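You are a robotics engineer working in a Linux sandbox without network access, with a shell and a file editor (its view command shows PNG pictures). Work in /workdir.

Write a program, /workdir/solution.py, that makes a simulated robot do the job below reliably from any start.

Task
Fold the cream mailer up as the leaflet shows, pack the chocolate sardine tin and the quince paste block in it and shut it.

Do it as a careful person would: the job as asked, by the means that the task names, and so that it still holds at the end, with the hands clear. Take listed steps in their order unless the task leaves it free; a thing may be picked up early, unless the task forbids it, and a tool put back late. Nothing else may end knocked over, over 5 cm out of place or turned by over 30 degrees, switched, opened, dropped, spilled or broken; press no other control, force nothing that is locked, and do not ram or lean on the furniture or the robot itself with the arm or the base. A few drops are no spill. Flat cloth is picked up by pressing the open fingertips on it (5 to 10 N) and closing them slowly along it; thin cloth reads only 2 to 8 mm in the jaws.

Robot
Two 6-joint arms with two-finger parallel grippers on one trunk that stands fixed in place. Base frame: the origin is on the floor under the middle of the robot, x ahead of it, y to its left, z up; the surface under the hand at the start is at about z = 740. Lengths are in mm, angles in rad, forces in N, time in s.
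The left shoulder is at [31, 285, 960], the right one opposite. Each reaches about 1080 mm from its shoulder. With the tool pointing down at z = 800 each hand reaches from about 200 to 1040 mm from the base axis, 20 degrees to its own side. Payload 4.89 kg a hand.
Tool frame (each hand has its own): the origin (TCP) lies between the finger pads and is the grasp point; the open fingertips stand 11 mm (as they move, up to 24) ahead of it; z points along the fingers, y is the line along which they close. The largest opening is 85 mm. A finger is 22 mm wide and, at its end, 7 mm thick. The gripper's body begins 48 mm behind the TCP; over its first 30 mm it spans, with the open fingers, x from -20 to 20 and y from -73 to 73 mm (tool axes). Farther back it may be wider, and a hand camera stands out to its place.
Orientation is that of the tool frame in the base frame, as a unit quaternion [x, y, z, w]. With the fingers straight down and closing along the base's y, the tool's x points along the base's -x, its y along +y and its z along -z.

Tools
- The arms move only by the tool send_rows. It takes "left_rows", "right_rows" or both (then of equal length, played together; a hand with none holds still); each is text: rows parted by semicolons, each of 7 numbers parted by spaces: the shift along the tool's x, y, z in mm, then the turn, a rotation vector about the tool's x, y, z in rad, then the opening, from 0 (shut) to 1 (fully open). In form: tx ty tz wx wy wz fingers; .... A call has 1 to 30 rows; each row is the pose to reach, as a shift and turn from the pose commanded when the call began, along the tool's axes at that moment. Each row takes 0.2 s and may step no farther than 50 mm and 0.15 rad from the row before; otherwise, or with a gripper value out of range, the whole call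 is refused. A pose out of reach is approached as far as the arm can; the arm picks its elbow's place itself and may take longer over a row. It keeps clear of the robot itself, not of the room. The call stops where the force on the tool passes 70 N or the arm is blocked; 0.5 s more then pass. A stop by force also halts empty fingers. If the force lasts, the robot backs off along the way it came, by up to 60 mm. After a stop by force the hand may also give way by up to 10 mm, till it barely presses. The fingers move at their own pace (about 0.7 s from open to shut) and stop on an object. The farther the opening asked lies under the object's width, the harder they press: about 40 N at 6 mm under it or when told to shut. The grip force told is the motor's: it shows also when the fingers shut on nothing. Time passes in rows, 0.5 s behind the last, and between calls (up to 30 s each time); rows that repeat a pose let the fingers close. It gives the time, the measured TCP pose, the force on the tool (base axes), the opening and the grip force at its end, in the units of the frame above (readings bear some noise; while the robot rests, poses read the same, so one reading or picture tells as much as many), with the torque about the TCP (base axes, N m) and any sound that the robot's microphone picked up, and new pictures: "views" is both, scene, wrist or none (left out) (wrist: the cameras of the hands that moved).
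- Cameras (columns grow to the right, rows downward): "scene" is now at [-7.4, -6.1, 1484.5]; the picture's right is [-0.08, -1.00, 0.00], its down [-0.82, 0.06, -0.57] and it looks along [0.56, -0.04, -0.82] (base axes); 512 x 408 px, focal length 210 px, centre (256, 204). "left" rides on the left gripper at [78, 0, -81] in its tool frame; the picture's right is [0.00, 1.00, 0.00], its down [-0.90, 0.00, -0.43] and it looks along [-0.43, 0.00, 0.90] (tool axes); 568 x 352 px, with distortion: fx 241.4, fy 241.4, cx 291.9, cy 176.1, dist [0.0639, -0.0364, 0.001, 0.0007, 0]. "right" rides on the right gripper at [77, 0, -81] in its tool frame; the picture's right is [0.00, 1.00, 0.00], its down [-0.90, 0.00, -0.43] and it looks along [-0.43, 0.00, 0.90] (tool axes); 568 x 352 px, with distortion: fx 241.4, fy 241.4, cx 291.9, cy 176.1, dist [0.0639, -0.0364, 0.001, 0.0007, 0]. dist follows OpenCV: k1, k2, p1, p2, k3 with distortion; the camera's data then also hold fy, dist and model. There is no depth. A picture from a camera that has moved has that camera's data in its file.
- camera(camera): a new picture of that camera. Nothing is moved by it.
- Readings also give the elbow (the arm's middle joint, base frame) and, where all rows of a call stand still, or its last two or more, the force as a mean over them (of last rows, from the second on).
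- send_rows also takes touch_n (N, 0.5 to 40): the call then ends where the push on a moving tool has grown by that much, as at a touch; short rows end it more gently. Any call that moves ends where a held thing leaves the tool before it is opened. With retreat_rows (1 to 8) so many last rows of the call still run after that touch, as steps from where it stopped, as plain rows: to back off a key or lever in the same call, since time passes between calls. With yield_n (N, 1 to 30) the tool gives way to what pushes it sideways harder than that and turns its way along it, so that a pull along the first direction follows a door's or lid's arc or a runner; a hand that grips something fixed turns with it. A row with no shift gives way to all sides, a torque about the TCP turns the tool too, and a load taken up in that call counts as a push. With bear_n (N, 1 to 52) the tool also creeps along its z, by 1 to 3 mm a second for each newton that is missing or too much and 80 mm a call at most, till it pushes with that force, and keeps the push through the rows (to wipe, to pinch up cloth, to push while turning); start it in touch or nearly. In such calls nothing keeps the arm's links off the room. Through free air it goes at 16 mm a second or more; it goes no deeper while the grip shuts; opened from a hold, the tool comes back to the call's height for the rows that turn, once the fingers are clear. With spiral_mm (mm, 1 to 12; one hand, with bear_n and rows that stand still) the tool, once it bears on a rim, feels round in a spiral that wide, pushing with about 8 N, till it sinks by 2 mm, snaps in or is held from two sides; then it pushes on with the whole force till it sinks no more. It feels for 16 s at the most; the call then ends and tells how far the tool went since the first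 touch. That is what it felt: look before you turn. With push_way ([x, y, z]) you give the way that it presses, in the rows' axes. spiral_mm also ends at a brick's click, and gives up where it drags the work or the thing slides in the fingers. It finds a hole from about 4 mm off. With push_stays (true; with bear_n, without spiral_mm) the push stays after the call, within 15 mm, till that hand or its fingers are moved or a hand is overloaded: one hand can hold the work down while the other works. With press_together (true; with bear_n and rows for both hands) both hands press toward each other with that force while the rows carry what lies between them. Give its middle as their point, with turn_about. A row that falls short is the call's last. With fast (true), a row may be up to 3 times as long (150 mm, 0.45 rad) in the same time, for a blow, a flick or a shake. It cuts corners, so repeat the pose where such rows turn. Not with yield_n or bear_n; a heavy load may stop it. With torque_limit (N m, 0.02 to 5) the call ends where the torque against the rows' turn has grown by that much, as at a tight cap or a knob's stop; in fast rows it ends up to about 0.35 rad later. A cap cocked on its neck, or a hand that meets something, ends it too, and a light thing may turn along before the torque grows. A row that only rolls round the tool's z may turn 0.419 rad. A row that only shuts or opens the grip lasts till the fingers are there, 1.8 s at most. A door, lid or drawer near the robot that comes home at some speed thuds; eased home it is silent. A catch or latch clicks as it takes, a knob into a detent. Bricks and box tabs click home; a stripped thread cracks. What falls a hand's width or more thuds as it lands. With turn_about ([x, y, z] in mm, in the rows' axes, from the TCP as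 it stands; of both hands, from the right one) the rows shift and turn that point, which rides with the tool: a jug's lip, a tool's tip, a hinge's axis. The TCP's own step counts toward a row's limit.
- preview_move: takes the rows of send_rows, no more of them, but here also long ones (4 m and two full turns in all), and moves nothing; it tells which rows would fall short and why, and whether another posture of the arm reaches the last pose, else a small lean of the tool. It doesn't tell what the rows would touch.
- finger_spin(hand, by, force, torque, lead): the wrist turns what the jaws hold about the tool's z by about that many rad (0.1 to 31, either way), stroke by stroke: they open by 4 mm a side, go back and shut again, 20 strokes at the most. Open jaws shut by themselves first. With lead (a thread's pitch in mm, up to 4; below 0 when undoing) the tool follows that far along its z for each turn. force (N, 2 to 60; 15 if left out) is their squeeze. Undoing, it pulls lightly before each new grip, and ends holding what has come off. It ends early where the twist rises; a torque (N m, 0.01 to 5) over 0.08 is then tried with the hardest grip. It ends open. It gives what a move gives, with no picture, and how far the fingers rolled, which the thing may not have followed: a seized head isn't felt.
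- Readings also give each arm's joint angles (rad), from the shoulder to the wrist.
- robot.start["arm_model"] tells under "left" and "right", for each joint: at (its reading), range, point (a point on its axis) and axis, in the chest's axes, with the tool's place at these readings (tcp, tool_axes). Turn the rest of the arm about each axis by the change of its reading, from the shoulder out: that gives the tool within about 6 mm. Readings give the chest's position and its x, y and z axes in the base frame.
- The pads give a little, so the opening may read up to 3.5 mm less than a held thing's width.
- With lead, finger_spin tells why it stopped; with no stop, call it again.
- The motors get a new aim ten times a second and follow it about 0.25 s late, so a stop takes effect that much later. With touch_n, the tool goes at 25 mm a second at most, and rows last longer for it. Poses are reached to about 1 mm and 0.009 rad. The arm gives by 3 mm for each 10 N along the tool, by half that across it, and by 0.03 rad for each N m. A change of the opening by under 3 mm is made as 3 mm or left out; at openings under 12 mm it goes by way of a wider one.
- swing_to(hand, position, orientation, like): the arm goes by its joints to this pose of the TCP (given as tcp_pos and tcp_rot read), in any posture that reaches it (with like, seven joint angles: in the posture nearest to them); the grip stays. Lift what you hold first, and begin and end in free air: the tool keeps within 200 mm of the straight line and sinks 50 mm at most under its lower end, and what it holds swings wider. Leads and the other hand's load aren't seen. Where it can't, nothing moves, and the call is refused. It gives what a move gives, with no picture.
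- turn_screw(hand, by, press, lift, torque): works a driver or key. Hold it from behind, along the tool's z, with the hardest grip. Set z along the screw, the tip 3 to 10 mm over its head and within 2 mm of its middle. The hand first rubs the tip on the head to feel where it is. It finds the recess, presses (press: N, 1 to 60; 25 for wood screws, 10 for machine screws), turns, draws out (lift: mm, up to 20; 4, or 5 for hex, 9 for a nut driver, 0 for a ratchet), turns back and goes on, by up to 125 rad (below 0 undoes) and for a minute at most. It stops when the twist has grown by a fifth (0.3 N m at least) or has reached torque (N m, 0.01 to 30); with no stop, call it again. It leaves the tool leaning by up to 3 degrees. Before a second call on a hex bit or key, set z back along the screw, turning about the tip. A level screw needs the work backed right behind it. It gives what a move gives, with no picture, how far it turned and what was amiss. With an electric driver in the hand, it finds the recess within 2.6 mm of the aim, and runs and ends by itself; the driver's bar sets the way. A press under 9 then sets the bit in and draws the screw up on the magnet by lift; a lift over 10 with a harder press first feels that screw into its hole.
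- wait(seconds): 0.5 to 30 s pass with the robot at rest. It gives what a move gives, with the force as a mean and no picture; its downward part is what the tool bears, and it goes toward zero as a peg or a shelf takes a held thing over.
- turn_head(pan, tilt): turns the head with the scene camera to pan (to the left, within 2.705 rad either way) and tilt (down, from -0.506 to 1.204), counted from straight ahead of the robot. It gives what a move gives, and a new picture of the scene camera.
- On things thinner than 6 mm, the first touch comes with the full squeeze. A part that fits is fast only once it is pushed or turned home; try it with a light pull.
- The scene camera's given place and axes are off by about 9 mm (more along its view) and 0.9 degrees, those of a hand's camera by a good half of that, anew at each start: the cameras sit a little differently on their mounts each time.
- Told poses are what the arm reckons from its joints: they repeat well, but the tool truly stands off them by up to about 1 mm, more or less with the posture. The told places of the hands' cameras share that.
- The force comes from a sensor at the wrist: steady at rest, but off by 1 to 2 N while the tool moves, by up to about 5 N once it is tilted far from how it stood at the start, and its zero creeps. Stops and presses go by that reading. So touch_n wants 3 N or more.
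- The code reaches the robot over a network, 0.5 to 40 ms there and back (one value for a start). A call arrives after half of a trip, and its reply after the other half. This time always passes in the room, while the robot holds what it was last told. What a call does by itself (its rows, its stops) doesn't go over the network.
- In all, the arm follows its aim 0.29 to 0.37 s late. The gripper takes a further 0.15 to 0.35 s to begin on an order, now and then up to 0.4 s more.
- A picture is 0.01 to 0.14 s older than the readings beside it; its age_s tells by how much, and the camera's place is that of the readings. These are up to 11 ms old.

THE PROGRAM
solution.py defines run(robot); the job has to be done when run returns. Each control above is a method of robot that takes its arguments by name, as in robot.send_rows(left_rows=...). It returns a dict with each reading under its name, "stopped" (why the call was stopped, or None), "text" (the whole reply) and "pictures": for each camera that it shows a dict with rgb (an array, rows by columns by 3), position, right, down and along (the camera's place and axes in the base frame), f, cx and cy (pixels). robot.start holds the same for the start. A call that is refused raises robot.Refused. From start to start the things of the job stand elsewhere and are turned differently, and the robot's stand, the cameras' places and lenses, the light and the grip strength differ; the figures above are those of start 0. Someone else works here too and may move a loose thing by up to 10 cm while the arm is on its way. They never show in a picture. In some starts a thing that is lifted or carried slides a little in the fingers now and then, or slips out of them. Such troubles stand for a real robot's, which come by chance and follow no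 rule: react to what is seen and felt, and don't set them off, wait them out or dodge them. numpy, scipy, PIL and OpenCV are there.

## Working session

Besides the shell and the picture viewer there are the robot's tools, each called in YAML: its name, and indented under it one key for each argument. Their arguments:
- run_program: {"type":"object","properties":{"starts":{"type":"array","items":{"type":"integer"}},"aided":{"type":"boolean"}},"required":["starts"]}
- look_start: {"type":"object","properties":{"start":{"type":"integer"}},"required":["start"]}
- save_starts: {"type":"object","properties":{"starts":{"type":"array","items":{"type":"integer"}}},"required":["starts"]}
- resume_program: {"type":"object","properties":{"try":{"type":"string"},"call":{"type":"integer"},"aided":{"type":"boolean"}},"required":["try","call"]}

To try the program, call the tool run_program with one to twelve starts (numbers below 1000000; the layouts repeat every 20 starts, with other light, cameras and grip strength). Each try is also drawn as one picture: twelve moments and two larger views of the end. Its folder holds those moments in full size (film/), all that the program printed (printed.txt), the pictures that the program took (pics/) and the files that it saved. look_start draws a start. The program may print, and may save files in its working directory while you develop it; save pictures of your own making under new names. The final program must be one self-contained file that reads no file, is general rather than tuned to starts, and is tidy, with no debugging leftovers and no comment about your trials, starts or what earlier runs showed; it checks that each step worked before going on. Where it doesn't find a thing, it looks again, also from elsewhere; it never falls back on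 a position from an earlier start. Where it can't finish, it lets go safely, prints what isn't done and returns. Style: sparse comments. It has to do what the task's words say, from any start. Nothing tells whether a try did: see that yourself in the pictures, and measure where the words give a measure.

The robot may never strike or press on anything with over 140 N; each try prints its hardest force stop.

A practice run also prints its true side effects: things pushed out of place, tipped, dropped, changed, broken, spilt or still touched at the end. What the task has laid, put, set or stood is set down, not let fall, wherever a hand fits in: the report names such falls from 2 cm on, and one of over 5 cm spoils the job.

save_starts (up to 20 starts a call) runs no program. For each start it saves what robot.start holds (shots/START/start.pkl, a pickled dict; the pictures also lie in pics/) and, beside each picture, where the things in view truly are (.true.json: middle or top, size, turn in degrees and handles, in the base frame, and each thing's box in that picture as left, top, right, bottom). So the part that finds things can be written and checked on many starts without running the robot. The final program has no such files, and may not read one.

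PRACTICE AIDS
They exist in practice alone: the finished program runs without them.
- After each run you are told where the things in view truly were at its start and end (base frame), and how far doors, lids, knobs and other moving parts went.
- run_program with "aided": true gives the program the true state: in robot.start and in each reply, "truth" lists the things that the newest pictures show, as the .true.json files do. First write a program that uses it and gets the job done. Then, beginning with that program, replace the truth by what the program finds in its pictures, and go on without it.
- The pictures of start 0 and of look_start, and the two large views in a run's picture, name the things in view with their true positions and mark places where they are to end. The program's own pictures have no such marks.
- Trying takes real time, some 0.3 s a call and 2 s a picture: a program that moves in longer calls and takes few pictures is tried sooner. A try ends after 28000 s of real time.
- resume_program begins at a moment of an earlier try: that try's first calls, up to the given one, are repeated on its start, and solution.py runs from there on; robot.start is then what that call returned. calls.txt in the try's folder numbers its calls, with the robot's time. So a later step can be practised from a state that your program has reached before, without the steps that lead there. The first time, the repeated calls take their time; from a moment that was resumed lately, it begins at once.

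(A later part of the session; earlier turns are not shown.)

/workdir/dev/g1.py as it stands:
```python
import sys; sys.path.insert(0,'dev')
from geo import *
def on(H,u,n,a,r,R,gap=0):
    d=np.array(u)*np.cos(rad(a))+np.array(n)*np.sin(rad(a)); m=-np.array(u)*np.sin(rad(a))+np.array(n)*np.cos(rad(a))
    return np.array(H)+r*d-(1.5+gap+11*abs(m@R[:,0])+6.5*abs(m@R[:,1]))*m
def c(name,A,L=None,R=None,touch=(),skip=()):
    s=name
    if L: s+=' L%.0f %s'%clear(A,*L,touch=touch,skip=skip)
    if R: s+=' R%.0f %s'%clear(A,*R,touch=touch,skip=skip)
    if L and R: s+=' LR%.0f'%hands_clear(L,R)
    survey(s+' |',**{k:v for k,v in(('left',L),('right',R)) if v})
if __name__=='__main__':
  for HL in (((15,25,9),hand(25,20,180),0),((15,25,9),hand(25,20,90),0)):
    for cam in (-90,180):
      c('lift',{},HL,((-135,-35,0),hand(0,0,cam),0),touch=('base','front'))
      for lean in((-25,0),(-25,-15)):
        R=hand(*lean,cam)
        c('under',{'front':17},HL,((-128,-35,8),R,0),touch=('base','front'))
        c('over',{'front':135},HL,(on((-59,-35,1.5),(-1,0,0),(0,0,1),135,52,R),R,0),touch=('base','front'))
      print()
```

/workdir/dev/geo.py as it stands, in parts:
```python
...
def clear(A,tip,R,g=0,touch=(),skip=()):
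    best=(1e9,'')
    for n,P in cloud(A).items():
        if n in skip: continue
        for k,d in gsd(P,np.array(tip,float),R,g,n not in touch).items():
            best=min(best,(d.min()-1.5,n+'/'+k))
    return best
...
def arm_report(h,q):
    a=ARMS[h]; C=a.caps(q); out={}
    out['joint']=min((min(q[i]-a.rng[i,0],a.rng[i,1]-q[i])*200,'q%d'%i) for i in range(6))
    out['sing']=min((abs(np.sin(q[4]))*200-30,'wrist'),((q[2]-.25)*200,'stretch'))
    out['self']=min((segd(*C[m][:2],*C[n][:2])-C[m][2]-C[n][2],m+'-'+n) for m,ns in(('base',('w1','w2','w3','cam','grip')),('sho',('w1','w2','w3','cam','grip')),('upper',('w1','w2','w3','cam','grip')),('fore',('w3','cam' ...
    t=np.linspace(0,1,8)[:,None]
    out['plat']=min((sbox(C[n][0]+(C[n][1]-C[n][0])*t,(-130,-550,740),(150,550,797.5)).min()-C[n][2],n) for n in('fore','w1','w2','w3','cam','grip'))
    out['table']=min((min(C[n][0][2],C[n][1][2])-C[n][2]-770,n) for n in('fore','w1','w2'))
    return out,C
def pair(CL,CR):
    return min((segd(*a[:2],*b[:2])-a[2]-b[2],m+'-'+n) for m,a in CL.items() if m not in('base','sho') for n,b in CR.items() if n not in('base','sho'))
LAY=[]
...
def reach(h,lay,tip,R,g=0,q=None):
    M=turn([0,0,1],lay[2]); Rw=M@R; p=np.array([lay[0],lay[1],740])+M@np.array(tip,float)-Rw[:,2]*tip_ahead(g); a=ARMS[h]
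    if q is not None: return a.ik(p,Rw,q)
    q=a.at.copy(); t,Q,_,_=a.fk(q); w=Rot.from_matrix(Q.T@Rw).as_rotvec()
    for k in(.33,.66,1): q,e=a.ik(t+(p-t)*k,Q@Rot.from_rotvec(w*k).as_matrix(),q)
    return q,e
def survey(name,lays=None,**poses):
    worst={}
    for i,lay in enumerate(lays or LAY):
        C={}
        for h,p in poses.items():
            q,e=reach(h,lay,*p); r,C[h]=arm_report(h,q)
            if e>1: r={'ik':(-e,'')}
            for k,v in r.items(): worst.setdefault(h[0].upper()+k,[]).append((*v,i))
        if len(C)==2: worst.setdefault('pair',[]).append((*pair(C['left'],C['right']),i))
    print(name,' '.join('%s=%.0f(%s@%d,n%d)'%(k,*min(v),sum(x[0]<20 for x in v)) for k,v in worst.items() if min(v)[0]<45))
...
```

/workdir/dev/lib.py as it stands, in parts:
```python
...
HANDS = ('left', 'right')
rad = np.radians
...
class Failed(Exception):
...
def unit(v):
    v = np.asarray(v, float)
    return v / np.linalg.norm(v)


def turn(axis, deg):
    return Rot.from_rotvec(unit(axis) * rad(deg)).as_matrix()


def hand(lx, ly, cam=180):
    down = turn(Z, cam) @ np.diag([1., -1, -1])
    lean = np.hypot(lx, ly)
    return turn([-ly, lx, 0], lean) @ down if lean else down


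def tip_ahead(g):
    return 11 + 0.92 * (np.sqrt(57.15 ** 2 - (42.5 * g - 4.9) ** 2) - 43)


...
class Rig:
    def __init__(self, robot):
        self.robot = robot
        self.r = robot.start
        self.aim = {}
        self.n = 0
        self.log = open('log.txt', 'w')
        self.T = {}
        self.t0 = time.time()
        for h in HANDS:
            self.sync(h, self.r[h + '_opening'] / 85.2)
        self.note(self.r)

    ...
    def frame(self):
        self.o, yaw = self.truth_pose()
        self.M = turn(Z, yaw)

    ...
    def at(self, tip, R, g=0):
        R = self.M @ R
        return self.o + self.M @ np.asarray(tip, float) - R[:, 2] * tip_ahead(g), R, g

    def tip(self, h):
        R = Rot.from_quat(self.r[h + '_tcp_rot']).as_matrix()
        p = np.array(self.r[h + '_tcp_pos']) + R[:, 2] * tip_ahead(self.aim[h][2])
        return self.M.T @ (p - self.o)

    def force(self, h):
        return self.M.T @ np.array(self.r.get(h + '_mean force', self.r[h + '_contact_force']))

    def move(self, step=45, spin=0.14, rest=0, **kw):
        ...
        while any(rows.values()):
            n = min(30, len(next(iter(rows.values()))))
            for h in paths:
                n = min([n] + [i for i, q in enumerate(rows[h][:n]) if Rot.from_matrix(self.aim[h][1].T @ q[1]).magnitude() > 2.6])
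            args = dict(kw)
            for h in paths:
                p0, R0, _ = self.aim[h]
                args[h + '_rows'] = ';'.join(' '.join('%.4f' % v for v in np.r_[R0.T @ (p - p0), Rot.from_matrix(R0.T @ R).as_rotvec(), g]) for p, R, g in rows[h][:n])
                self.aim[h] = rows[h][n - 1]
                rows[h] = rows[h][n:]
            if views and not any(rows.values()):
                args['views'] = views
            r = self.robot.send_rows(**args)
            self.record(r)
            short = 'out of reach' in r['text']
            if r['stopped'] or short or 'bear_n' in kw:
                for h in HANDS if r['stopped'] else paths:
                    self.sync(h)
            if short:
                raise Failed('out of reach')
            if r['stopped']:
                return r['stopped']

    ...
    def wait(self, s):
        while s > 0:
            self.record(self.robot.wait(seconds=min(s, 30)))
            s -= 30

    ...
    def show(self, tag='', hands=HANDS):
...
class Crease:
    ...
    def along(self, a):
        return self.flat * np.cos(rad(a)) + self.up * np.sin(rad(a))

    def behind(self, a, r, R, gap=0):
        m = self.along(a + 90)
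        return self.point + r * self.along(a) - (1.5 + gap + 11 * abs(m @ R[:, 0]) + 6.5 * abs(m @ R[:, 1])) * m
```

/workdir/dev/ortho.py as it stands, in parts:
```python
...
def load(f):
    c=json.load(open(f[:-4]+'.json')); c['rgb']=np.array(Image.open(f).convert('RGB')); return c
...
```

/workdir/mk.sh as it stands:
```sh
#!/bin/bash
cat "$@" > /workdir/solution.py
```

```bash
cd /workdir
cat > dev/job.py <<'EOF'


SIDE = {'left': 1, 'right': -1}


def ramp(v, a, b):
    return float(np.clip((v - a) / (b - a), 0, 1))


def park(b, h, z=190):
    s = SIDE[h]
    return b.at([-30, 210 * s, z], hand(0, 10 * s, 180 - 45 * s))


def back_off(b, h, d):
    p, R, g = b.aim[h]
    return p - R[:, 2] * d, R, g


def press(b, h, xy, R, n=42, **others):
    p = np.array([*xy, -5.])
    b.move(**{h: [b.at([*xy, 110], R), b.at([*xy, 15], R)]}, **others, rest=1)
    zero = b.force(h)[2]
    b.move(**{h: b.at(p, R)}, step=5, rest=1)
    p[2] -= np.clip((n - b.force(h)[2] + zero) / 2.7, -3, 8)
    b.move(**{h: b.at(p, R)}, step=3, rest=1)


def catch_edge(b, h, edge, out, R, push=6.5):
    p = np.array([*edge, 0.]) + out * (11 * abs(out @ R[:, 0]) + 6.5 * abs(out @ R[:, 1]))
    b.move(**{h: [b.at(p + out * 12 + 15 * Z, R), b.at(p + out * 4 + 5 * Z, R)]}, rest=2)
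    zero = b.force(h)
    b.move(**{h: b.at(p + out * 4 - 1.5 * Z, R)}, step=3, rest=2)
    floor = b.tip(h)[2]
    for _ in range(4):
        q = p + out * 6 + (floor + 0.8) * Z
        b.move(**{h: [b.at(b.tip(h) + 3 * Z, R), b.at(q + out * 5 + Z, R), b.at(q + out * 5, R), b.at(q + out * 2.5, R), b.at(q, R)]}, rest=1)
        tr = 'floor %.1f' % floor
        for _ in range(14):
            z, f = b.tip(h)[2] - floor, (b.force(h) - zero) @ out
            tr += ' %.1f/%.0f' % (z, f)
            if f > 2 and z > 1.5:
                break
            if f > push - 1:
                print(tr)
                return q, zero
            q[2] += np.clip(0.15 - z, -0.8, 0.4) * 0.7
            q -= out * (2 if (q - p) @ out > 2.5 else 1.2 if f < 1.5 else min(1.2, (push - f) / 4 + 0.2))
            b.move(**{h: b.at(q, R)}, rest=1)
        print(tr)
    raise Failed('the edge of the flap was not felt')


def rise(radius, top, step=6):
    s = np.r_[1, 2, 3.5, 5.5, 8, np.arange(12, rad(top) * radius, step)]
    return np.degrees(s / radius)


def front_wall(b):
    y, R = -35, hand(2, 0)
    press(b, 'left', (20, 0), hand(25, 20), right=[b.at([-150, y, 110], R), b.at([-150, y, 20], R)])
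    c = Crease([-59, y, 1.5], -X, Z)
    for _ in range(5):
        p, zero = catch_edge(b, 'right', (-128, y), -X, R)
        arc = [p + 69 * X + (69 - min(a / 1.7, 1 + a / 100)) * c.along(a) for a in rise(69, 58)]
        b.move(right=[b.at(q, R) for q in arc], rest=1); b.show('lifted', ['right'])
        held = np.linalg.norm(b.force('right') - zero) > 2.5
        b.move(right=[b.at(arc[-1] + [-8, 0, 6], R), b.at([-150, y, 55], R), b.at([-150, y, 20], R)])
        if held:
            break
    else:
        raise Failed('the front wall would not lift')
    path = []
    for a in range(12, 139, 7):
        R = hand(-8 - 17 * ramp(a, 30, 90), -10 * ramp(a, 12, 72))
        low = np.array([-68.5 - 69 * np.cos(rad(a)), y, 69 * np.sin(rad(a)) - 10])
        k = ramp(a, 40, 70)
        path.append(b.at(low * (1 - k) + k * c.behind(a, 53, R, -1), R))
    b.move(right=[b.at([-145, y, 5], hand(-8, 0))] + path, rest=2); b.show('over')
    b.wait(6)
    b.move(right=path[:6:-2]); b.show('rest', ['right'])
    b.move(left=back_off(b, 'left', 110), right=b.at([-110, -35, 120], hand(-12, -10)))


def back_wall(b):
    out = unit([0.947, 0.321, 0])
    R0 = hand(-2 * out[0], -2 * out[1], 109)
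    edge = np.array([229.3, 99.6])
    press(b, 'right', (-10, -5), hand(-12, -10), left=[b.at([150, 110, 110], R0), b.at([*edge + out[:2] * 20, 30], R0)])
    b.show('hold')
    p, zero = catch_edge(b, 'left', edge, out, R0, 6)
    c = Crease([59, 99.6, 0], X, Z)
    grip = p - out * 6.5 + 1.5 * Z
    hinge = grip - 170 * X
    path = []
    for a in rise(170, 72):
        k = ramp(a, 10, 38)
        R = turn(Y, 50 * k) @ turn(Z, -19 * k) @ R0
        r = 170 - min(a / 0.7, 1) - 2.5 * ramp(a, 3, 30) ** 1.5 - 14 * ramp(a, 34, 50)
        path.append((a, b.at(hinge + r * c.along(a) + R @ R0.T @ (p - grip), R)))
    for lo, hi in ((0, 12), (12, 34), (34, 50), (50, 90)):
        b.move(left=[q for a, q in path if lo <= a < hi and (a < 50 or int(a / 2) % 3 == 0)]); b.show('up', ['left'])
    R = hand(50, 10, 90)
    c = Crease([59, 15, 1.5], X, Z)
    b.move(left=[b.at(c.behind(72, 110, R) + 70 * Y, R)], step=15); b.show('down', ['left'])
    b.move(left=[b.at(c.behind(76, 53, R), R)], step=15); b.show('down')
    path = [b.at(c.behind(a, 53, R), R) for a in range(82, 139, 7)]
    b.move(left=path[:5]); b.show('mid')
    b.move(left=path[5:], rest=2, views='both'); b.show('over')
    b.wait(6)
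    b.move(left=path[::-2] + [b.at(c.behind(55, 53, R), R)], views='both'); b.show('rest')
    b.move(left=[b.at([170, 60, 45], R), b.at([190, 200, 70], hand(30, 10, 90)), park(b, 'left')], right=[back_off(b, 'right', 120)], views='both'); b.show('off')


def run(robot):
    b = Rig(robot); b.frame()
    try:
        front_wall(b); b.frame()
        back_wall(b); b.frame()
    except Failed as e:
        print('failed', e)
    print('real', time.time() - b.t0)
EOF
./mk.sh dev/lib.py dev/job.py
```

```text
(no output)
```

run_program:
  starts: [1,4]
  aided: true

```text
start 1: the program ran to its end; ended at 86 s after 44 calls; force stops 0; side effects: none; picture: runs/023_start1/film.png
truly, at the start (base frame, mm): cream mailer middle [444.0, 214.0, 741.0], turned -87.0 degrees; chocolate sardine tin middle [583.0, -130.0, 758.0], turned -12.0 degrees; cream mailer inside top [448.0, 214.0, 743.0], turned -87.0 degrees; quince paste block middle [571.0, -223.0, 758.0], turned -5.0 degrees; cream mailer left lid wing middle [623.0, 332.0, 741.0], turned to 0.0 degrees (shut 90.0, open 0.0); order board middle [577.0, -177.0, 744.0], turned -8.0 degrees; cream mailer left back ear middle [530.0, 335.0, 741.0], turned to 0.0 degrees (shut 90.0, open 0.0); cream mailer lid middle [629.0, 224.0, 741.0], turned to -0.0 degrees (shut 90.0, open 0.0); cream mailer tuck flap middle [717.0, 229.0, 741.0], turned to -0.0 degrees (shut 90.0, open 0.0); cream mailer back wall middle [538.0, 219.0, 741.0], turned to -0.0 degrees (shut 90.0, open 0.0); cream mailer left outer wall middle [437.0, 342.0, 741.0], turned to -0.0 degrees (shut 90.0, open 0.0); leaflet middle [863.0, 169.0, 873.0], turned -89.0 degrees; cream mailer left wall top middle [435.0,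 379.0, 741.0], turned to 0.0 degrees (shut 90.0, open 0.0); cream mailer right inner wall middle [455.0, 11.0, 741.0], turned to 0.0 degrees (shut 90.0, open 0.0); cream mailer right lid wing middle [635.0, 117.0, 741.0], turned to 0.0 degrees (shut 90.0, open 0.0); cream mailer left inner wall middle [433.0, 417.0, 741.0], turned to 0.0 degrees (shut 90.0, open 0.0)
truly, at the end (base frame, mm): cream mailer middle [368.0, 200.0, 741.0], turned -92.0 degrees; chocolate sardine tin middle [583.0, -130.0, 758.0], turned -12.0 degrees; cream mailer inside top [372.0, 200.0, 743.0], turned -92.0 degrees; quince paste block middle [571.0, -223.0, 758.0], turned -5.0 degrees; cream mailer tuck flap middle [472.0, 196.0, 903.0], turned to -39.3 degrees (shut 90.0, open 0.0); cream mailer lid middle [476.0, 196.0, 819.0], turned to 87.2 degrees (shut 90.0, open 0.0); cream mailer back wall middle [460.0, 197.0, 753.0], turned to 19.3 degrees (shut 90.0, open 0.0); cream mailer right lid wing middle [476.0, 88.0, 821.0], turned to -8.8 degrees (shut 90.0, open 0.0); cream mailer front wall middle [303.0, 203.0, 775.0], turned to 79.4 degrees (shut 90.0, open 0.0); cream mailer left lid wing middle [484.0, 303.0, 821.0], turned to -8.8 degrees (shut 90.0, open 0.0); cream mailer right back ear middle [454.0, 80.0, 752.0], turned to -0.0 degrees (shut 90.0, open 0.0); cream mailer right outer wall middle [363.0, 72.0, 742.0], turned to 0.1 degrees (shut 90.0, open 0.0); cream mailer right front ear middle [298.0, 87.0, 774.0], turned to -1.1 degrees (shut 90.0, open 0.0); cream mailer left back ear middle [463.0, 313.0, 752.0], turned to -0.0 degrees (shut 90.0, open 0.0); cream mailer left front ear middle [308.0, 319.0, 774.0], turned to -1.1 degrees (shut 90.0, open 0.0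); cream mailer left outer wall middle [374.0, 328.0, 742.0], turned to 0.0 degrees (shut 90.0, open 0.0)
truly, parts that move: cream mailer left lid wing turns from 90 (shut) to 0 (open) degrees: 0 at the start, -22.7 to 7.8 on the way, -8.8 at the end; cream mailer left back ear turns from 90 (shut) to 0 (open) degrees: 0 at the start, 0 to 0 on the way, -0 at the end; cream mailer lid turns from 90 (shut) to 0 (open) degrees: -0 at the start, -0 to 144.6 on the way, 87.2 at the end; cream mailer tuck flap turns from 90 (shut) to 0 (open) degrees: -0 at the start, -92.4 to -0 on the way, -39.3 at the end; cream mailer back wall turns from 90 (shut) to 0 (open) degrees: -0 at the start, -0 to 41.8 on the way, 19.3 at the end; cream mailer left outer wall turns from 90 (shut) to 0 (open) degrees: -0 at the start, -0 to -0 on the way, 0 at the end; cream mailer left wall top turns from 90 (shut) to 0 (open) degrees: 0 at the start, 0 to 0 on the way, 0 at the end; cream mailer right inner wall turns from 90 (shut) to 0 (open) degrees: 0 at the start, 0 to 0 on the way, -0 at the end
floor 0.5 0.9/1 0.8/1 0.2/1 0.0/2 0.1/2 -0.1/4 -0.1/5 -0.1/7
#14 22s lifted R[-109.1 -35.1 57.8] F[-9.9 -2.2 6.4] M[0.8 -0.3 0.3] t0 fw=56
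#16 29s over L[20.9 -0.1 7.2] F[-8.8 1.5 44.5] R[-24.5 -34.8 41.3] F[-5.7 0.3 0.8] M[0.8 -0.3 0.3] t0 fw=136 lfe=-3 rfe=-3
#18 37s rest R[-91.0 -35.7 46.8] F[0.2 0.3 -0.9] M[0.8 -0.3 0.3] t0 fw=80 lfe=-1 rfe=-1
#22 46s hold L[248.2 106.3 30.8] F[-0.4 0.2 0.5] R[-10.1 -5.1 4.8] F[-6.1 -8.7 36.6] M[0.0 0.2 -0.1] t0 fw=80 lfe=-1 rfe=-1
floor -0.2 0.7/0 0.0/1 0.1/0 0.8/1 -0.1/1 -0.1/3 0.8/4 0.3/5 0.6/6
#34 62s up L[231.5 101.6 29.9] F[6.7 1.7 0.4] M[0.0 0.2 -0.1] t0 bw=6 fw=80 lfe=-1 lwing=4 l=6 rfe=-1
#35 64s up L[203.0 100.8 85.8] F[3.4 5.9 3.2] M[0.0 0.2 -0.1] t0 bw=10 fw=80 lfe=-1 lwing=8 l=34 rfe=-1
#36 67s up L[161.9 98.5 110.2] F[-0.7 2.0 2.4] M[0.0 0.2 -0.1] t0 bw=11 fw=80 lfe=-1 lwing=3 l=62 rfe=-1
#37 68s up L[119.5 98.3 134.9] F[-0.2 0.8 1.2] M[0.0 0.2 -0.1] t0 bw=27 fw=80 lfe=-1 lwing=2 l=66 rfe=-1
#38 69s down L[100.0 85.5 103.5] F[-0.4 0.7 3.7] M[0.0 0.2 -0.1] t0 bw=17 fw=80 lfe=-1 lwing=4 l=91 rfe=-1
#39 71s down L[83.1 17.3 53.0] F[6.9 7.3 8.6] R[-10.0 -4.7 4.8] F[-7.0 -7.5 36.4] M[0.0 0.4 0.0] t0 bw=1 fw=80 lfe=-1 lwing=1 l=133 rfe=-1 tf=-13
#40 73s mid L[51.2 15.1 56.3] F[8.9 3.5 13.2] R[-10.0 -4.7 4.8] F[-6.2 -7.7 36.8] M[0.0 0.4 0.0] t0 bw=27 fw=80 lfe=-1 lwing=-3 l=137 rfe=-1 rwing=-3 tf=-85
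#41 74s over L[32.3 15.1 50.0] F[16.3 1.4 37.3] R[-10.0 -4.7 4.9] F[-6.6 -7.4 36.1] M[0.0 0.4 0.0] t0 bw=42 fw=80 lfe=-1 lwing=-12 l=141 rfe=-1 rwing=-12 tf=-89
#43 83s rest L[96.2 14.8 40.3] F[-3.2 1.1 6.0] R[-10.0 -4.6 4.8] F[-6.6 -6.8 36.8] M[0.0 0.4 0.0] t0 bw=17 fw=80 lfe=-1 lwing=-12 l=138 rfe=-1 rwing=-12 tf=-34
#44 86s off L[-29.7 210.2 188.8] F[0.0 0.4 0.8] R[-35.4 -26.0 102.3] F[-0.4 -0.2 -0.3] M[-79.5 -11.3 -5.3] t0 bw=19 fw=79 lfe=-1 lwing=-9 l=87 rfe=-1 rwing=-9 tf=-39
real 166.37474536895752

start 4: the program ran to its end; ended at 106 s after 53 calls; force stops 0; side effects: none; picture: runs/023_start4/film.png
truly, at the start (base frame, mm): cream mailer middle [367.0, 135.0, 741.0], turned -96.0 degrees; chocolate sardine tin middle [404.0, -269.0, 758.0], turned -128.0 degrees; cream mailer inside top [371.0, 135.0, 743.0], turned -96.0 degrees; quince paste block middle [326.0, -217.0, 758.0], turned -121.0 degrees; cream mailer left lid wing middle [562.0, 224.0, 741.0], turned to 0.0 degrees (shut 90.0, open 0.0); cream mailer left back ear middle [470.0, 242.0, 741.0], turned to 0.0 degrees (shut 90.0, open 0.0); cream mailer lid middle [551.0, 117.0, 741.0], turned to -0.0 degrees (shut 90.0, open 0.0); cream mailer back wall middle [460.0, 126.0, 741.0], turned to -0.0 degrees (shut 90.0, open 0.0); cream mailer left outer wall middle [379.0, 262.0, 741.0], turned to -0.0 degrees (shut 90.0, open 0.0); cream mailer tuck flap middle [639.0, 109.0, 741.0], turned to -0.0 degrees (shut 90.0, open 0.0); cream mailer left wall top middle [383.0, 300.0, 741.0], turned to 0.0 degrees (shut 90.0, open 0.0); cream mailer left inner wall middle [386.0, 337.0, 741.0], turned to 0.0 degrees (shut 90.0, open 0.0); cream mailer right lid wing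 middle [541.0, 10.0, 741.0], turned to 0.0 degrees (shut 90.0, open 0.0); cream mailer right back ear middle [447.0, 10.0, 741.0], turned to 0.0 degrees (shut 90.0, open 0.0); leaflet middle [802.0, 117.0, 873.0], turned -90.0 degrees; cream mailer left front ear middle [286.0, 260.0, 741.0], turned to -0.0 degrees (shut 90.0, open 0.0)
truly, at the end (base frame, mm): cream mailer middle [295.0, 133.0, 741.0], turned -99.0 degrees; chocolate sardine tin middle [404.0, -269.0, 758.0], turned -128.0 degrees; cream mailer inside top [299.0, 133.0, 743.0], turned -99.0 degrees; quince paste block middle [326.0, -217.0, 758.0], turned -121.0 degrees; cream mailer tuck flap middle [397.0, 117.0, 903.0], turned to -40.0 degrees (shut 90.0, open 0.0); cream mailer lid middle [401.0, 116.0, 819.0], turned to 87.2 degrees (shut 90.0, open 0.0); cream mailer right lid wing middle [387.0, 9.0, 821.0], turned to -8.7 degrees (shut 90.0, open 0.0); cream mailer back wall middle [385.0, 119.0, 753.0], turned to 19.3 degrees (shut 90.0, open 0.0); cream mailer front wall middle [230.0, 144.0, 775.0], turned to 79.3 degrees (shut 90.0, open 0.0); cream mailer left lid wing middle [422.0, 222.0, 821.0], turned to -8.7 degrees (shut 90.0, open 0.0); cream mailer right back ear middle [365.0, 4.0, 752.0], turned to -0.0 degrees (shut 90.0, open 0.0); cream mailer right front ear middle [211.0, 29.0, 774.0], turned to -1.1 degrees (shut 90.0, open 0.0); cream mailer right outer wall middle [274.0, 7.0, 742.0], turned to 0.0 degrees (shut 90.0, open 0.0); cream mailer left back ear middle [402.0, 234.0, 752.0], turned to -0.0 degrees (shut 90.0, open 0.0); cream mailer left front ear middle [249.0, 259.0, 774.0], turned to -1.1 degrees (shut 90.0, open 0.0); cream mailer left outer wall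 middle [315.0, 260.0, 742.0], turned to 0.0 degrees (shut 90.0, open 0.0)
truly, parts that move: cream mailer left lid wing turns from 90 (shut) to 0 (open) degrees: 0 at the start, -22.3 to 7.1 on the way, -8.7 at the end; cream mailer left back ear turns from 90 (shut) to 0 (open) degrees: 0 at the start, 0 to 0 on the way, -0 at the end; cream mailer lid turns from 90 (shut) to 0 (open) degrees: -0 at the start, -0 to 144.2 on the way, 87.2 at the end; cream mailer back wall turns from 90 (shut) to 0 (open) degrees: -0 at the start, -0 to 41.7 on the way, 19.3 at the end; cream mailer left outer wall turns from 90 (shut) to 0 (open) degrees: -0 at the start, -0 to -0 on the way, 0 at the end; cream mailer tuck flap turns from 90 (shut) to 0 (open) degrees: -0 at the start, -92.3 to -0 on the way, -40 at the end; cream mailer left wall top turns from 90 (shut) to 0 (open) degrees: 0 at the start, 0 to 0 on the way, -0 at the end; cream mailer left inner wall turns from 90 (shut) to 0 (open) degrees: 0 at the start, 0 to 0 on the way, -0 at the end
floor 0.3 1.3/-0 0.7/0 0.2/0 0.5/0 0.1/1 0.2/4 0.2/4 0.2/7
#14 24s lifted R[-105.9 -35.1 55.6] F[0.2 -0.4 0.0] M[0.5 -0.3 0.6] t0 
floor 0.4 1.3/0 0.4/-0 0.6/-0 0.1/1 0.3/1 0.4/2 0.2/6
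#25 42s lifted R[-108.5 -34.9 57.7] F[-9.2 -1.0 7.1] M[0.9 -0.3 0.6] t0 fw=55
#27 49s over L[21.1 -0.2 6.9] F[-5.7 0.1 42.7] R[-23.2 -34.4 41.7] F[-4.5 0.5 2.3] M[0.9 -0.3 0.6] t0 fw=136 lfe=-3 rfe=-3
#29 57s rest R[-89.6 -34.5 47.5] F[-0.5 0.6 -0.2] M[1.3 -0.2 0.6] t0 fw=80 lfe=-1 rfe=-1
#33 66s hold L[247.8 105.2 29.9] F[-0.3 -0.0 0.3] R[-9.4 -4.1 4.8] F[-3.7 -8.6 37.2] M[0.0 0.0 0.0] t0 fw=80 lfe=-1 rfe=-1
floor -0.0 0.7/0 0.5/-0 0.2/0 0.2/-0 0.5/3 0.5/3 0.4/6
#43 80s up L[231.8 100.9 29.5] F[7.0 1.3 0.0] M[0.2 0.0 -0.2] t0 bw=6 fw=80 lfe=-1 lwing=4 l=6 rfe=-1
#44 83s up L[203.6 100.4 86.0] F[5.1 2.5 1.4] M[0.2 0.0 -0.2] t0 bw=11 fw=80 lfe=-1 lwing=7 l=34 rfe=-1
#45 86s up L[162.6 98.6 110.6] F[3.1 -0.0 1.1] M[0.2 0.0 -0.2] t0 bw=9 fw=80 lfe=-1 lwing=3 l=63 rfe=-1
#46 87s up L[120.8 98.1 135.2] F[2.5 -1.0 -0.6] M[0.2 0.0 -0.2] t0 bw=21 fw=80 lfe=-1 lwing=3 l=70 rfe=-1
#47 88s down L[100.4 84.5 104.2] F[1.5 -0.7 1.8] M[0.7 -1.1 -1.5] t0 bw=6 fw=80 lfe=-1 lwing=2 l=104 rfe=-1
#48 90s down L[82.1 15.8 54.0] F[7.9 4.6 8.8] R[-9.3 -4.3 4.8] F[-3.8 -9.5 37.0] M[0.7 -1.1 -1.5] t0 fw=80 lfe=-1 l=134 rfe=-1 tf=-14
#49 92s mid L[50.7 14.7 56.9] F[12.3 -0.6 10.8] R[-9.3 -4.4 4.8] F[-5.0 -9.5 39.2] M[0.7 -1.1 -1.5] t0 bw=24 fw=80 lfe=-1 lwing=-5 l=138 rfe=-1 rwing=-5 tf=-81
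#50 94s over L[30.6 14.4 49.8] F[18.7 0.6 33.2] R[-9.3 -4.3 4.9] F[-5.6 -10.4 38.6] M[0.5 -1.0 -1.6] t0 bw=42 fw=80 lfe=-1 lwing=-13 l=142 rwing=-13 tf=-90
#52 102s rest L[95.2 14.5 40.8] F[0.3 -1.1 3.0] R[-9.4 -4.1 4.8] F[-3.3 -8.9 39.4] M[0.6 -0.7 -1.5] t0 bw=16 fw=80 lfe=-1 lwing=-13 l=138 rwing=-13 tf=-34
#53 106s off L[-29.7 210.0 189.5] F[0.7 -0.0 0.0] R[-34.7 -25.3 103.7] F[-0.6 0.0 -0.2] M[-74.4 -9.8 -4.0] t0 bw=19 fw=79 lfe=-1 lwing=-9 l=87 rfe=-1 rwing=-9 tf=-40
real 200.4602611064911
```

```bash
cd /workdir
python3 - <<'EOF'
import json,glob
names={}
for i in range(20):
    for f in glob.glob(f'/workdir/shots/{i}/pics/*.true.json'):
        for t in json.load(open(f))['things']:
            if 'cream' not in t['name']: names.setdefault(t['name'],{})[i]=t
for n,d in names.items():
    print(n,len(d),{k:v for k,v in list(d.values())[0].items() if k!='box'})
print([(i,t['centre'],t['yaw']) for i,t in names['leaflet'].items()])
EOF
```

```text
chocolate sardine tin 20 {'name': 'chocolate sardine tin', 'centre': [579.0, -199.0, 758.0], 'size': [106.0, 58.0, 21.0], 'yaw': -58.0, 'tilt': 0, 'foot_top_z': [748.0, 769.0]}
quince paste block 20 {'name': 'quince paste block', 'centre': [503.0, -253.0, 758.0], 'size': [85.0, 55.0, 21.0], 'yaw': -51.0, 'tilt': 0, 'foot_top_z': [748.0, 769.0]}
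order board 18 {'name': 'order board', 'centre': [541.0, -226.0, 744.0], 'size': [140.0, 180.0, 8.0], 'yaw': -54.0, 'tilt': 0, 'foot_top_z': [740.0, 748.0]}
leaflet 14 {'name': 'leaflet', 'centre': [863.0, 169.0, 873.0], 'size': [420.0, 193.0, 265.0], 'yaw': -89.0, 'tilt': 0, 'foot_top_z': [740.0, 1005.0]}
[(1, [863.0, 169.0, 873.0], -89.0), (2, [855.0, 74.0, 873.0], -90.0), (3, [807.0, 122.0, 873.0], -88.0), (4, [802.0, 117.0, 873.0], -90.0), (5, [811.0, 147.0, 873.0], -88.0), (6, [867.0, 178.0, 873.0], -90.0), (8, [917.0, 228.0, 873.0], -90.0), (9, [912.0, 179.0, 873.0], -88.0), (10, [865.0, 282.0, 873.0], -90.0), (13, [811.0, 83.0, 873.0], -91.0), (14, [867.0, 178.0, 873.0], -90.0), (15, [915.0, 269.0, 873.0], -89.0), (17, [855.0, 190.0, 873.0], -88.0), (18, [811.0, 121.0, 873.0], -88.0)]
```

```bash
cd /workdir && python3 - <<'EOF'
s=open('dev/geo.py').read()
s=s.replace("            if e>1: r={'ik':(-e,'')}","""            t=np.linspace(0,1,8)[:,None]
            def leaf(P):
                d=P[:,[0,2]]-[lay[0]+308,740]; u=np.array([.589,.808]); k=np.clip(d@u,0,328)
                return (np.linalg.norm(d-k[:,None]*u,axis=1)*np.where((d@[-.808,.589]<0)&(d[:,1]<265),-1,1)).min()
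            r['leaf']=min((leaf(C[h][n][0]+(C[h][n][1]-C[h][n][0])*t)-C[h][n][2],n) for n in('fore','w1','w2','w3','cam','grip'))
            if e>1: r={'ik':(-e,'')}""")
open('dev/geo.py','w').write(s)
EOF
cat > dev/g4.py <<'EOF'
from g1 import *
def Rw(th):
    e=np.array([-.321*np.cos(rad(th)),.947,-.321*np.sin(rad(th))]); z=np.array([0,0,-1.]); z=unit(z-e*(z@e)); return np.c_[e,np.cross(z,e),z]
for HR in (((-10,-5,6),hand(-12,-10,180),0),((-10,-5,6),hand(-20,-10,180),0),((-5,-5,6),hand(-22,-15,180),0)):
  for a in (0,60,100,115):
    tip=np.array([59+166*np.cos(rad(a))+6,99.6,166*np.sin(rad(a))]); d=min(28,a)
    c('arc %d'%a,{'front':80,'back':a-d*.6,'lid':d},(tip,Rw(a+d*.4),0),HR,touch=('base','wingL'))
  for tip,a in(((125,170,30),50),((120,15,15),50),((93,15,43),60)):
    c('under',{'front':80,'back':a,'lid':10},(tip,hand(52,10,90),0),HR,touch=('base','back'))
  R=hand(52,10,90)
  for lid in(-40,-50):
    c('over %d'%lid,{'front':80,'back':136,'lid':lid},(on((59,15,1.5),(1,0,0),(0,0,1),136,53,R),R,0),HR,touch=('base','back'))
    print('    lid-holder',clear({'back':136,'lid':lid},*HR,touch=('base',),skip=('front','back','base')))
  print()
EOF
cd dev && time python3 g4.py
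```

```text
arc 0 L3 lid/pad R20 front/body LR173 | Lleaf=41(grip@0,n0)
arc 60 L5 lid/pad R20 front/body LR137 | 
arc 100 L6 lid/pad R14 lid/box LR90 | 
arc 115 L6 lid/pad R-38 tuck/body LR67 | 
under L30 wingL/link R20 front/body LR174 | Lleaf=-0(w3@12,n6) pair=8(upper-w3@12,n1)
under L6 lid/link R20 front/body LR117 | Lleaf=39(w3@6,n0) pair=26(elbow-w3@8,n0)
under L-4 lid/link R20 front/body LR89 | 
over -40 L9 lid/pad R-10 lid/box LR21 | 
    lid-holder (np.float64(-9.958163395567958), 'lid/box')
over -50 L9 lid/pad R-7 lid/box LR21 | 
    lid-holder (np.float64(-7.2438964779881445), 'lid/box')

arc 0 L3 lid/pad R8 front/body LR177 | Lleaf=41(grip@0,n0)
arc 60 L5 lid/pad R8 front/body LR148 | 
arc 100 L6 lid/pad R8 front/body LR98 | 
arc 115 L6 lid/pad R-11 tuck/body LR71 | 
under L30 wingL/link R8 front/body LR170 | Lleaf=-0(w3@12,n6) pair=0(upper-w3@12,n1)
under L6 lid/link R8 front/body LR117 | Lleaf=39(w3@6,n0) pair=27(upper-w3@8,n0)
under L-4 lid/link R8 front/body LR95 | 
over -40 L9 lid/pad R-5 lid/box LR27 | 
    lid-holder (np.float64(-5.121217718612968), 'lid/box')
over -50 L9 lid/pad R7 lid/box LR27 | 
    lid-holder (np.float64(6.819066199645103), 'lid/box')

arc 0 L3 lid/pad R8 front/body LR173 | Lleaf=41(grip@0,n0)
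arc 60 L5 lid/pad R8 front/body LR152 | 
arc 100 L6 lid/pad R8 front/body LR101 | 
arc 115 L6 lid/pad R-8 lid/box LR75 | 
under L30 wingL/link R8 front/body LR178 | Lleaf=-0(w3@12,n6) pair=2(upper-w3@12,n1)
under L6 lid/link R8 front/body LR112 | Lleaf=39(w3@6,n0) pair=41(upper-w3@15,n0)
under L-4 lid/link R8 front/body LR92 | 
over -40 L9 lid/pad R-6 lid/box LR25 | 
    lid-holder (np.float64(-6.103008900522617), 'lid/box')
over -50 L9 lid/pad R5 lid/box LR25 | 
    lid-holder (np.float64(5.120716556656211), 'lid/box')

real	0m6.603s
user	0m5.929s
sys	0m0.158s
```

```bash
cd /workdir && python3 - <<'EOF'
s=open('dev/lib.py').read()
s=s.replace("""                self.aim[h] = rows[h][n - 1]
                rows[h] = rows[h][n:]
""","""                self.aim[h] = rows[h][n - 1]
            for i in range(n):
                q = [rows[h][i] if h in paths else self.aim[h] for h in HANDS]
                self.trace.write(' '.join('%.3f' % v for v in np.concatenate([[self.n + 1]] + [np.r_[self.M.T @ (p + R[:, 2] * tip_ahead(g) - self.o), Rot.from_matrix(self.M.T @ R).as_rotvec(), g] for p, R, g in q])) + '\\n')
            self.trace.flush()
            for h in paths:
                rows[h] = rows[h][n:]
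""")
s=s.replace("        self.T = {}\n","        self.trace = open('trace.txt', 'w')\n        self.T = {}\n")
open('dev/lib.py','w').write(s)
s=open('dev/job.py').read()
s=s.replace("""        arc = [p + 69 * X + (69 - min(a / 1.7, 1 + a / 100)) * c.along(a) for a in rise(69, 58)]
""","""        arc = [p + 69 * X + 1.2 * Z + (69 - 0.8 * ramp(a, 0, 1.7) + 0.6 * ramp(a, 5, 20)) * c.along(a) - 1.2 * c.along(a + 90) for a in rise(69, 58)]
""")
a=s.index("    press(b, 'right', (-10, -5)"); e=s.index("    path = [b.at(c.behind(a, 53, R), R) for a in range(82")
s=s[:a]+"""    press(b, 'right', (-5, -5), hand(-20, -13), left=[b.at([150, 110, 110], R0), b.at([*edge + out[:2] * 20, 30], R0)])
    b.show('hold')
    p, zero = catch_edge(b, 'left', edge, out, R0, 6)
    c = Crease([59, 99.6, 0], X, Z)
    grip = p - out * 6.5
    hinge = grip - 170 * X + 1.2 * Z
    path = []
    for a in np.r_[rise(170, 30), np.arange(32, 115, 4)]:
        side = 0.947 * Y - 0.321 * c.along(a + 11 * ramp(a, 5, 30))
        down = unit(R0[:, 2] - side * (R0[:, 2] @ side))
        R = np.c_[side, np.cross(down, side), down]
        r = 170 - 0.8 * ramp(a, 0, 0.7) - 2.6 * ramp(a, 3, 30) ** 1.5 - ramp(a, 30, 110)
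        path.append((a, b.at(hinge + r * c.along(a) - 1.2 * c.along(a + 90) + R @ R0.T @ (p - grip), R)))
    for lo, hi in ((0, 30), (30, 60), (60, 90), (90, 120)):
        b.move(left=[q for a, q in path if lo <= a < hi]); b.show('up', ['left'])
    b.wait(3)
    b.move(left=[q for a, q in path[::-2] if a > 66]); b.show('back', ['left'])
    R = hand(52, 10, 90)
    c = Crease([59, 15, 1.5], X, Z)
    b.move(left=[back_off(b, 'left', 25), b.at([170, 140, 200], hand(15, 15, 90)), b.at([220, 100, 170], hand(35, 10, 90))]); b.show('free', ['left'])
    b.move(left=[b.at([185, 20, 100], R), b.at([122, 15, 22], R)], step=25); b.show('down', ['left'])
"""+s[e:]
s=s.replace("for a in range(82, 139, 7)]\n    b.move(left=path[:5])","for a in range(47, 139, 7)]\n    b.move(left=path[:5]); b.show('mid', ['left'])\n    b.move(left=path[5:10])").replace("b.move(left=path[5:], rest=2","b.move(left=path[10:], rest=2")
s=s.replace("b.move(left=path[::-2] + [b.at(c.behind(55, 53, R), R)], views='both')","b.move(left=path[:0:-2], views='both')")
s=s.replace("b.move(left=[b.at([170, 60, 45], R), b.at([190, 200, 70], hand(30, 10, 90)), park(b, 'left')], right=[back_off(b, 'right', 120)], views='both')","b.move(left=[b.at([185, 20, 90], R), b.at([215, 170, 150], hand(25, 10, 90)), b.at([120, 230, 190], hand(10, 10, 110)), park(b, 'left')], right=[back_off(b, 'right', 120)], views='both')")
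open('dev/job.py','w').write(s)
EOF
cat > dev/replay.py <<'EOF'
"replay.py run [first last]: arm clearances of a run's commanded rows over all layouts"
import sys; sys.path.insert(0,'/workdir/dev')
from geo import *
T=np.loadtxt(sys.argv[1]+'/trace.txt')
a,b=(int(sys.argv[2]),int(sys.argv[3])) if len(sys.argv)>3 else (0,9999)
keep=[]
for r in T:
    if a<=r[0]<=b and (not keep or np.abs((r-keep[-1])[1:]*np.tile([1,1,1,200,200,200,0],2)).max()>22): keep.append(r)
bad={}
t=np.linspace(0,1,8)[:,None]
for i,lay in enumerate(LAY):
    q={'left':None,'right':None}; old={}; C={}
    def leaf(P):
        d=P[:,[0,2]]-[lay[0]+308,740]; u=np.array([.589,.808]); k=np.clip(d@u,0,328)
        return (np.linalg.norm(d-k[:,None]*u,axis=1)*np.where((d@[-.808,.589]<0)&(d[:,1]<265),-1,1)).min()
    for r in keep:
        for h,v in(('left',r[1:8]),('right',r[8:15])):
            if h in old and np.abs(old[h]-v).max()<1e-3: continue
            old[h]=v
            q[h],e=reach(h,lay,v[:3],Rot.from_rotvec(v[3:6]).as_matrix(),v[6],q[h]); rep,C[h]=arm_report(h,q[h])
            rep['leaf']=min((leaf(C[h][n][0]+(C[h][n][1]-C[h][n][0])*t)-C[h][n][2],n) for n in('fore','w1','w2','w3','cam','grip'))
            if e>1: rep={'ik':(-e,'')}
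            for k,x in rep.items():
                if x[0]<(38 if k=='self' else 20): bad.setdefault((int(r[0]),h[0].upper()+k),[]).append((x[0],x[1],i))
        x=pair(C['left'],C['right'])
        if x[0]<38 and x[1] not in('grip-grip',): bad.setdefault((int(r[0]),'pair'),[]).append((*x,i))
for (n,k),v in sorted(bad.items()): print('#%d %s=%.0f(%s@%d) n=%s'%(n,k,*min(v),sorted({x[2] for x in v})))
EOF
./mk.sh dev/lib.py dev/job.py
```

```text
(no output)
```

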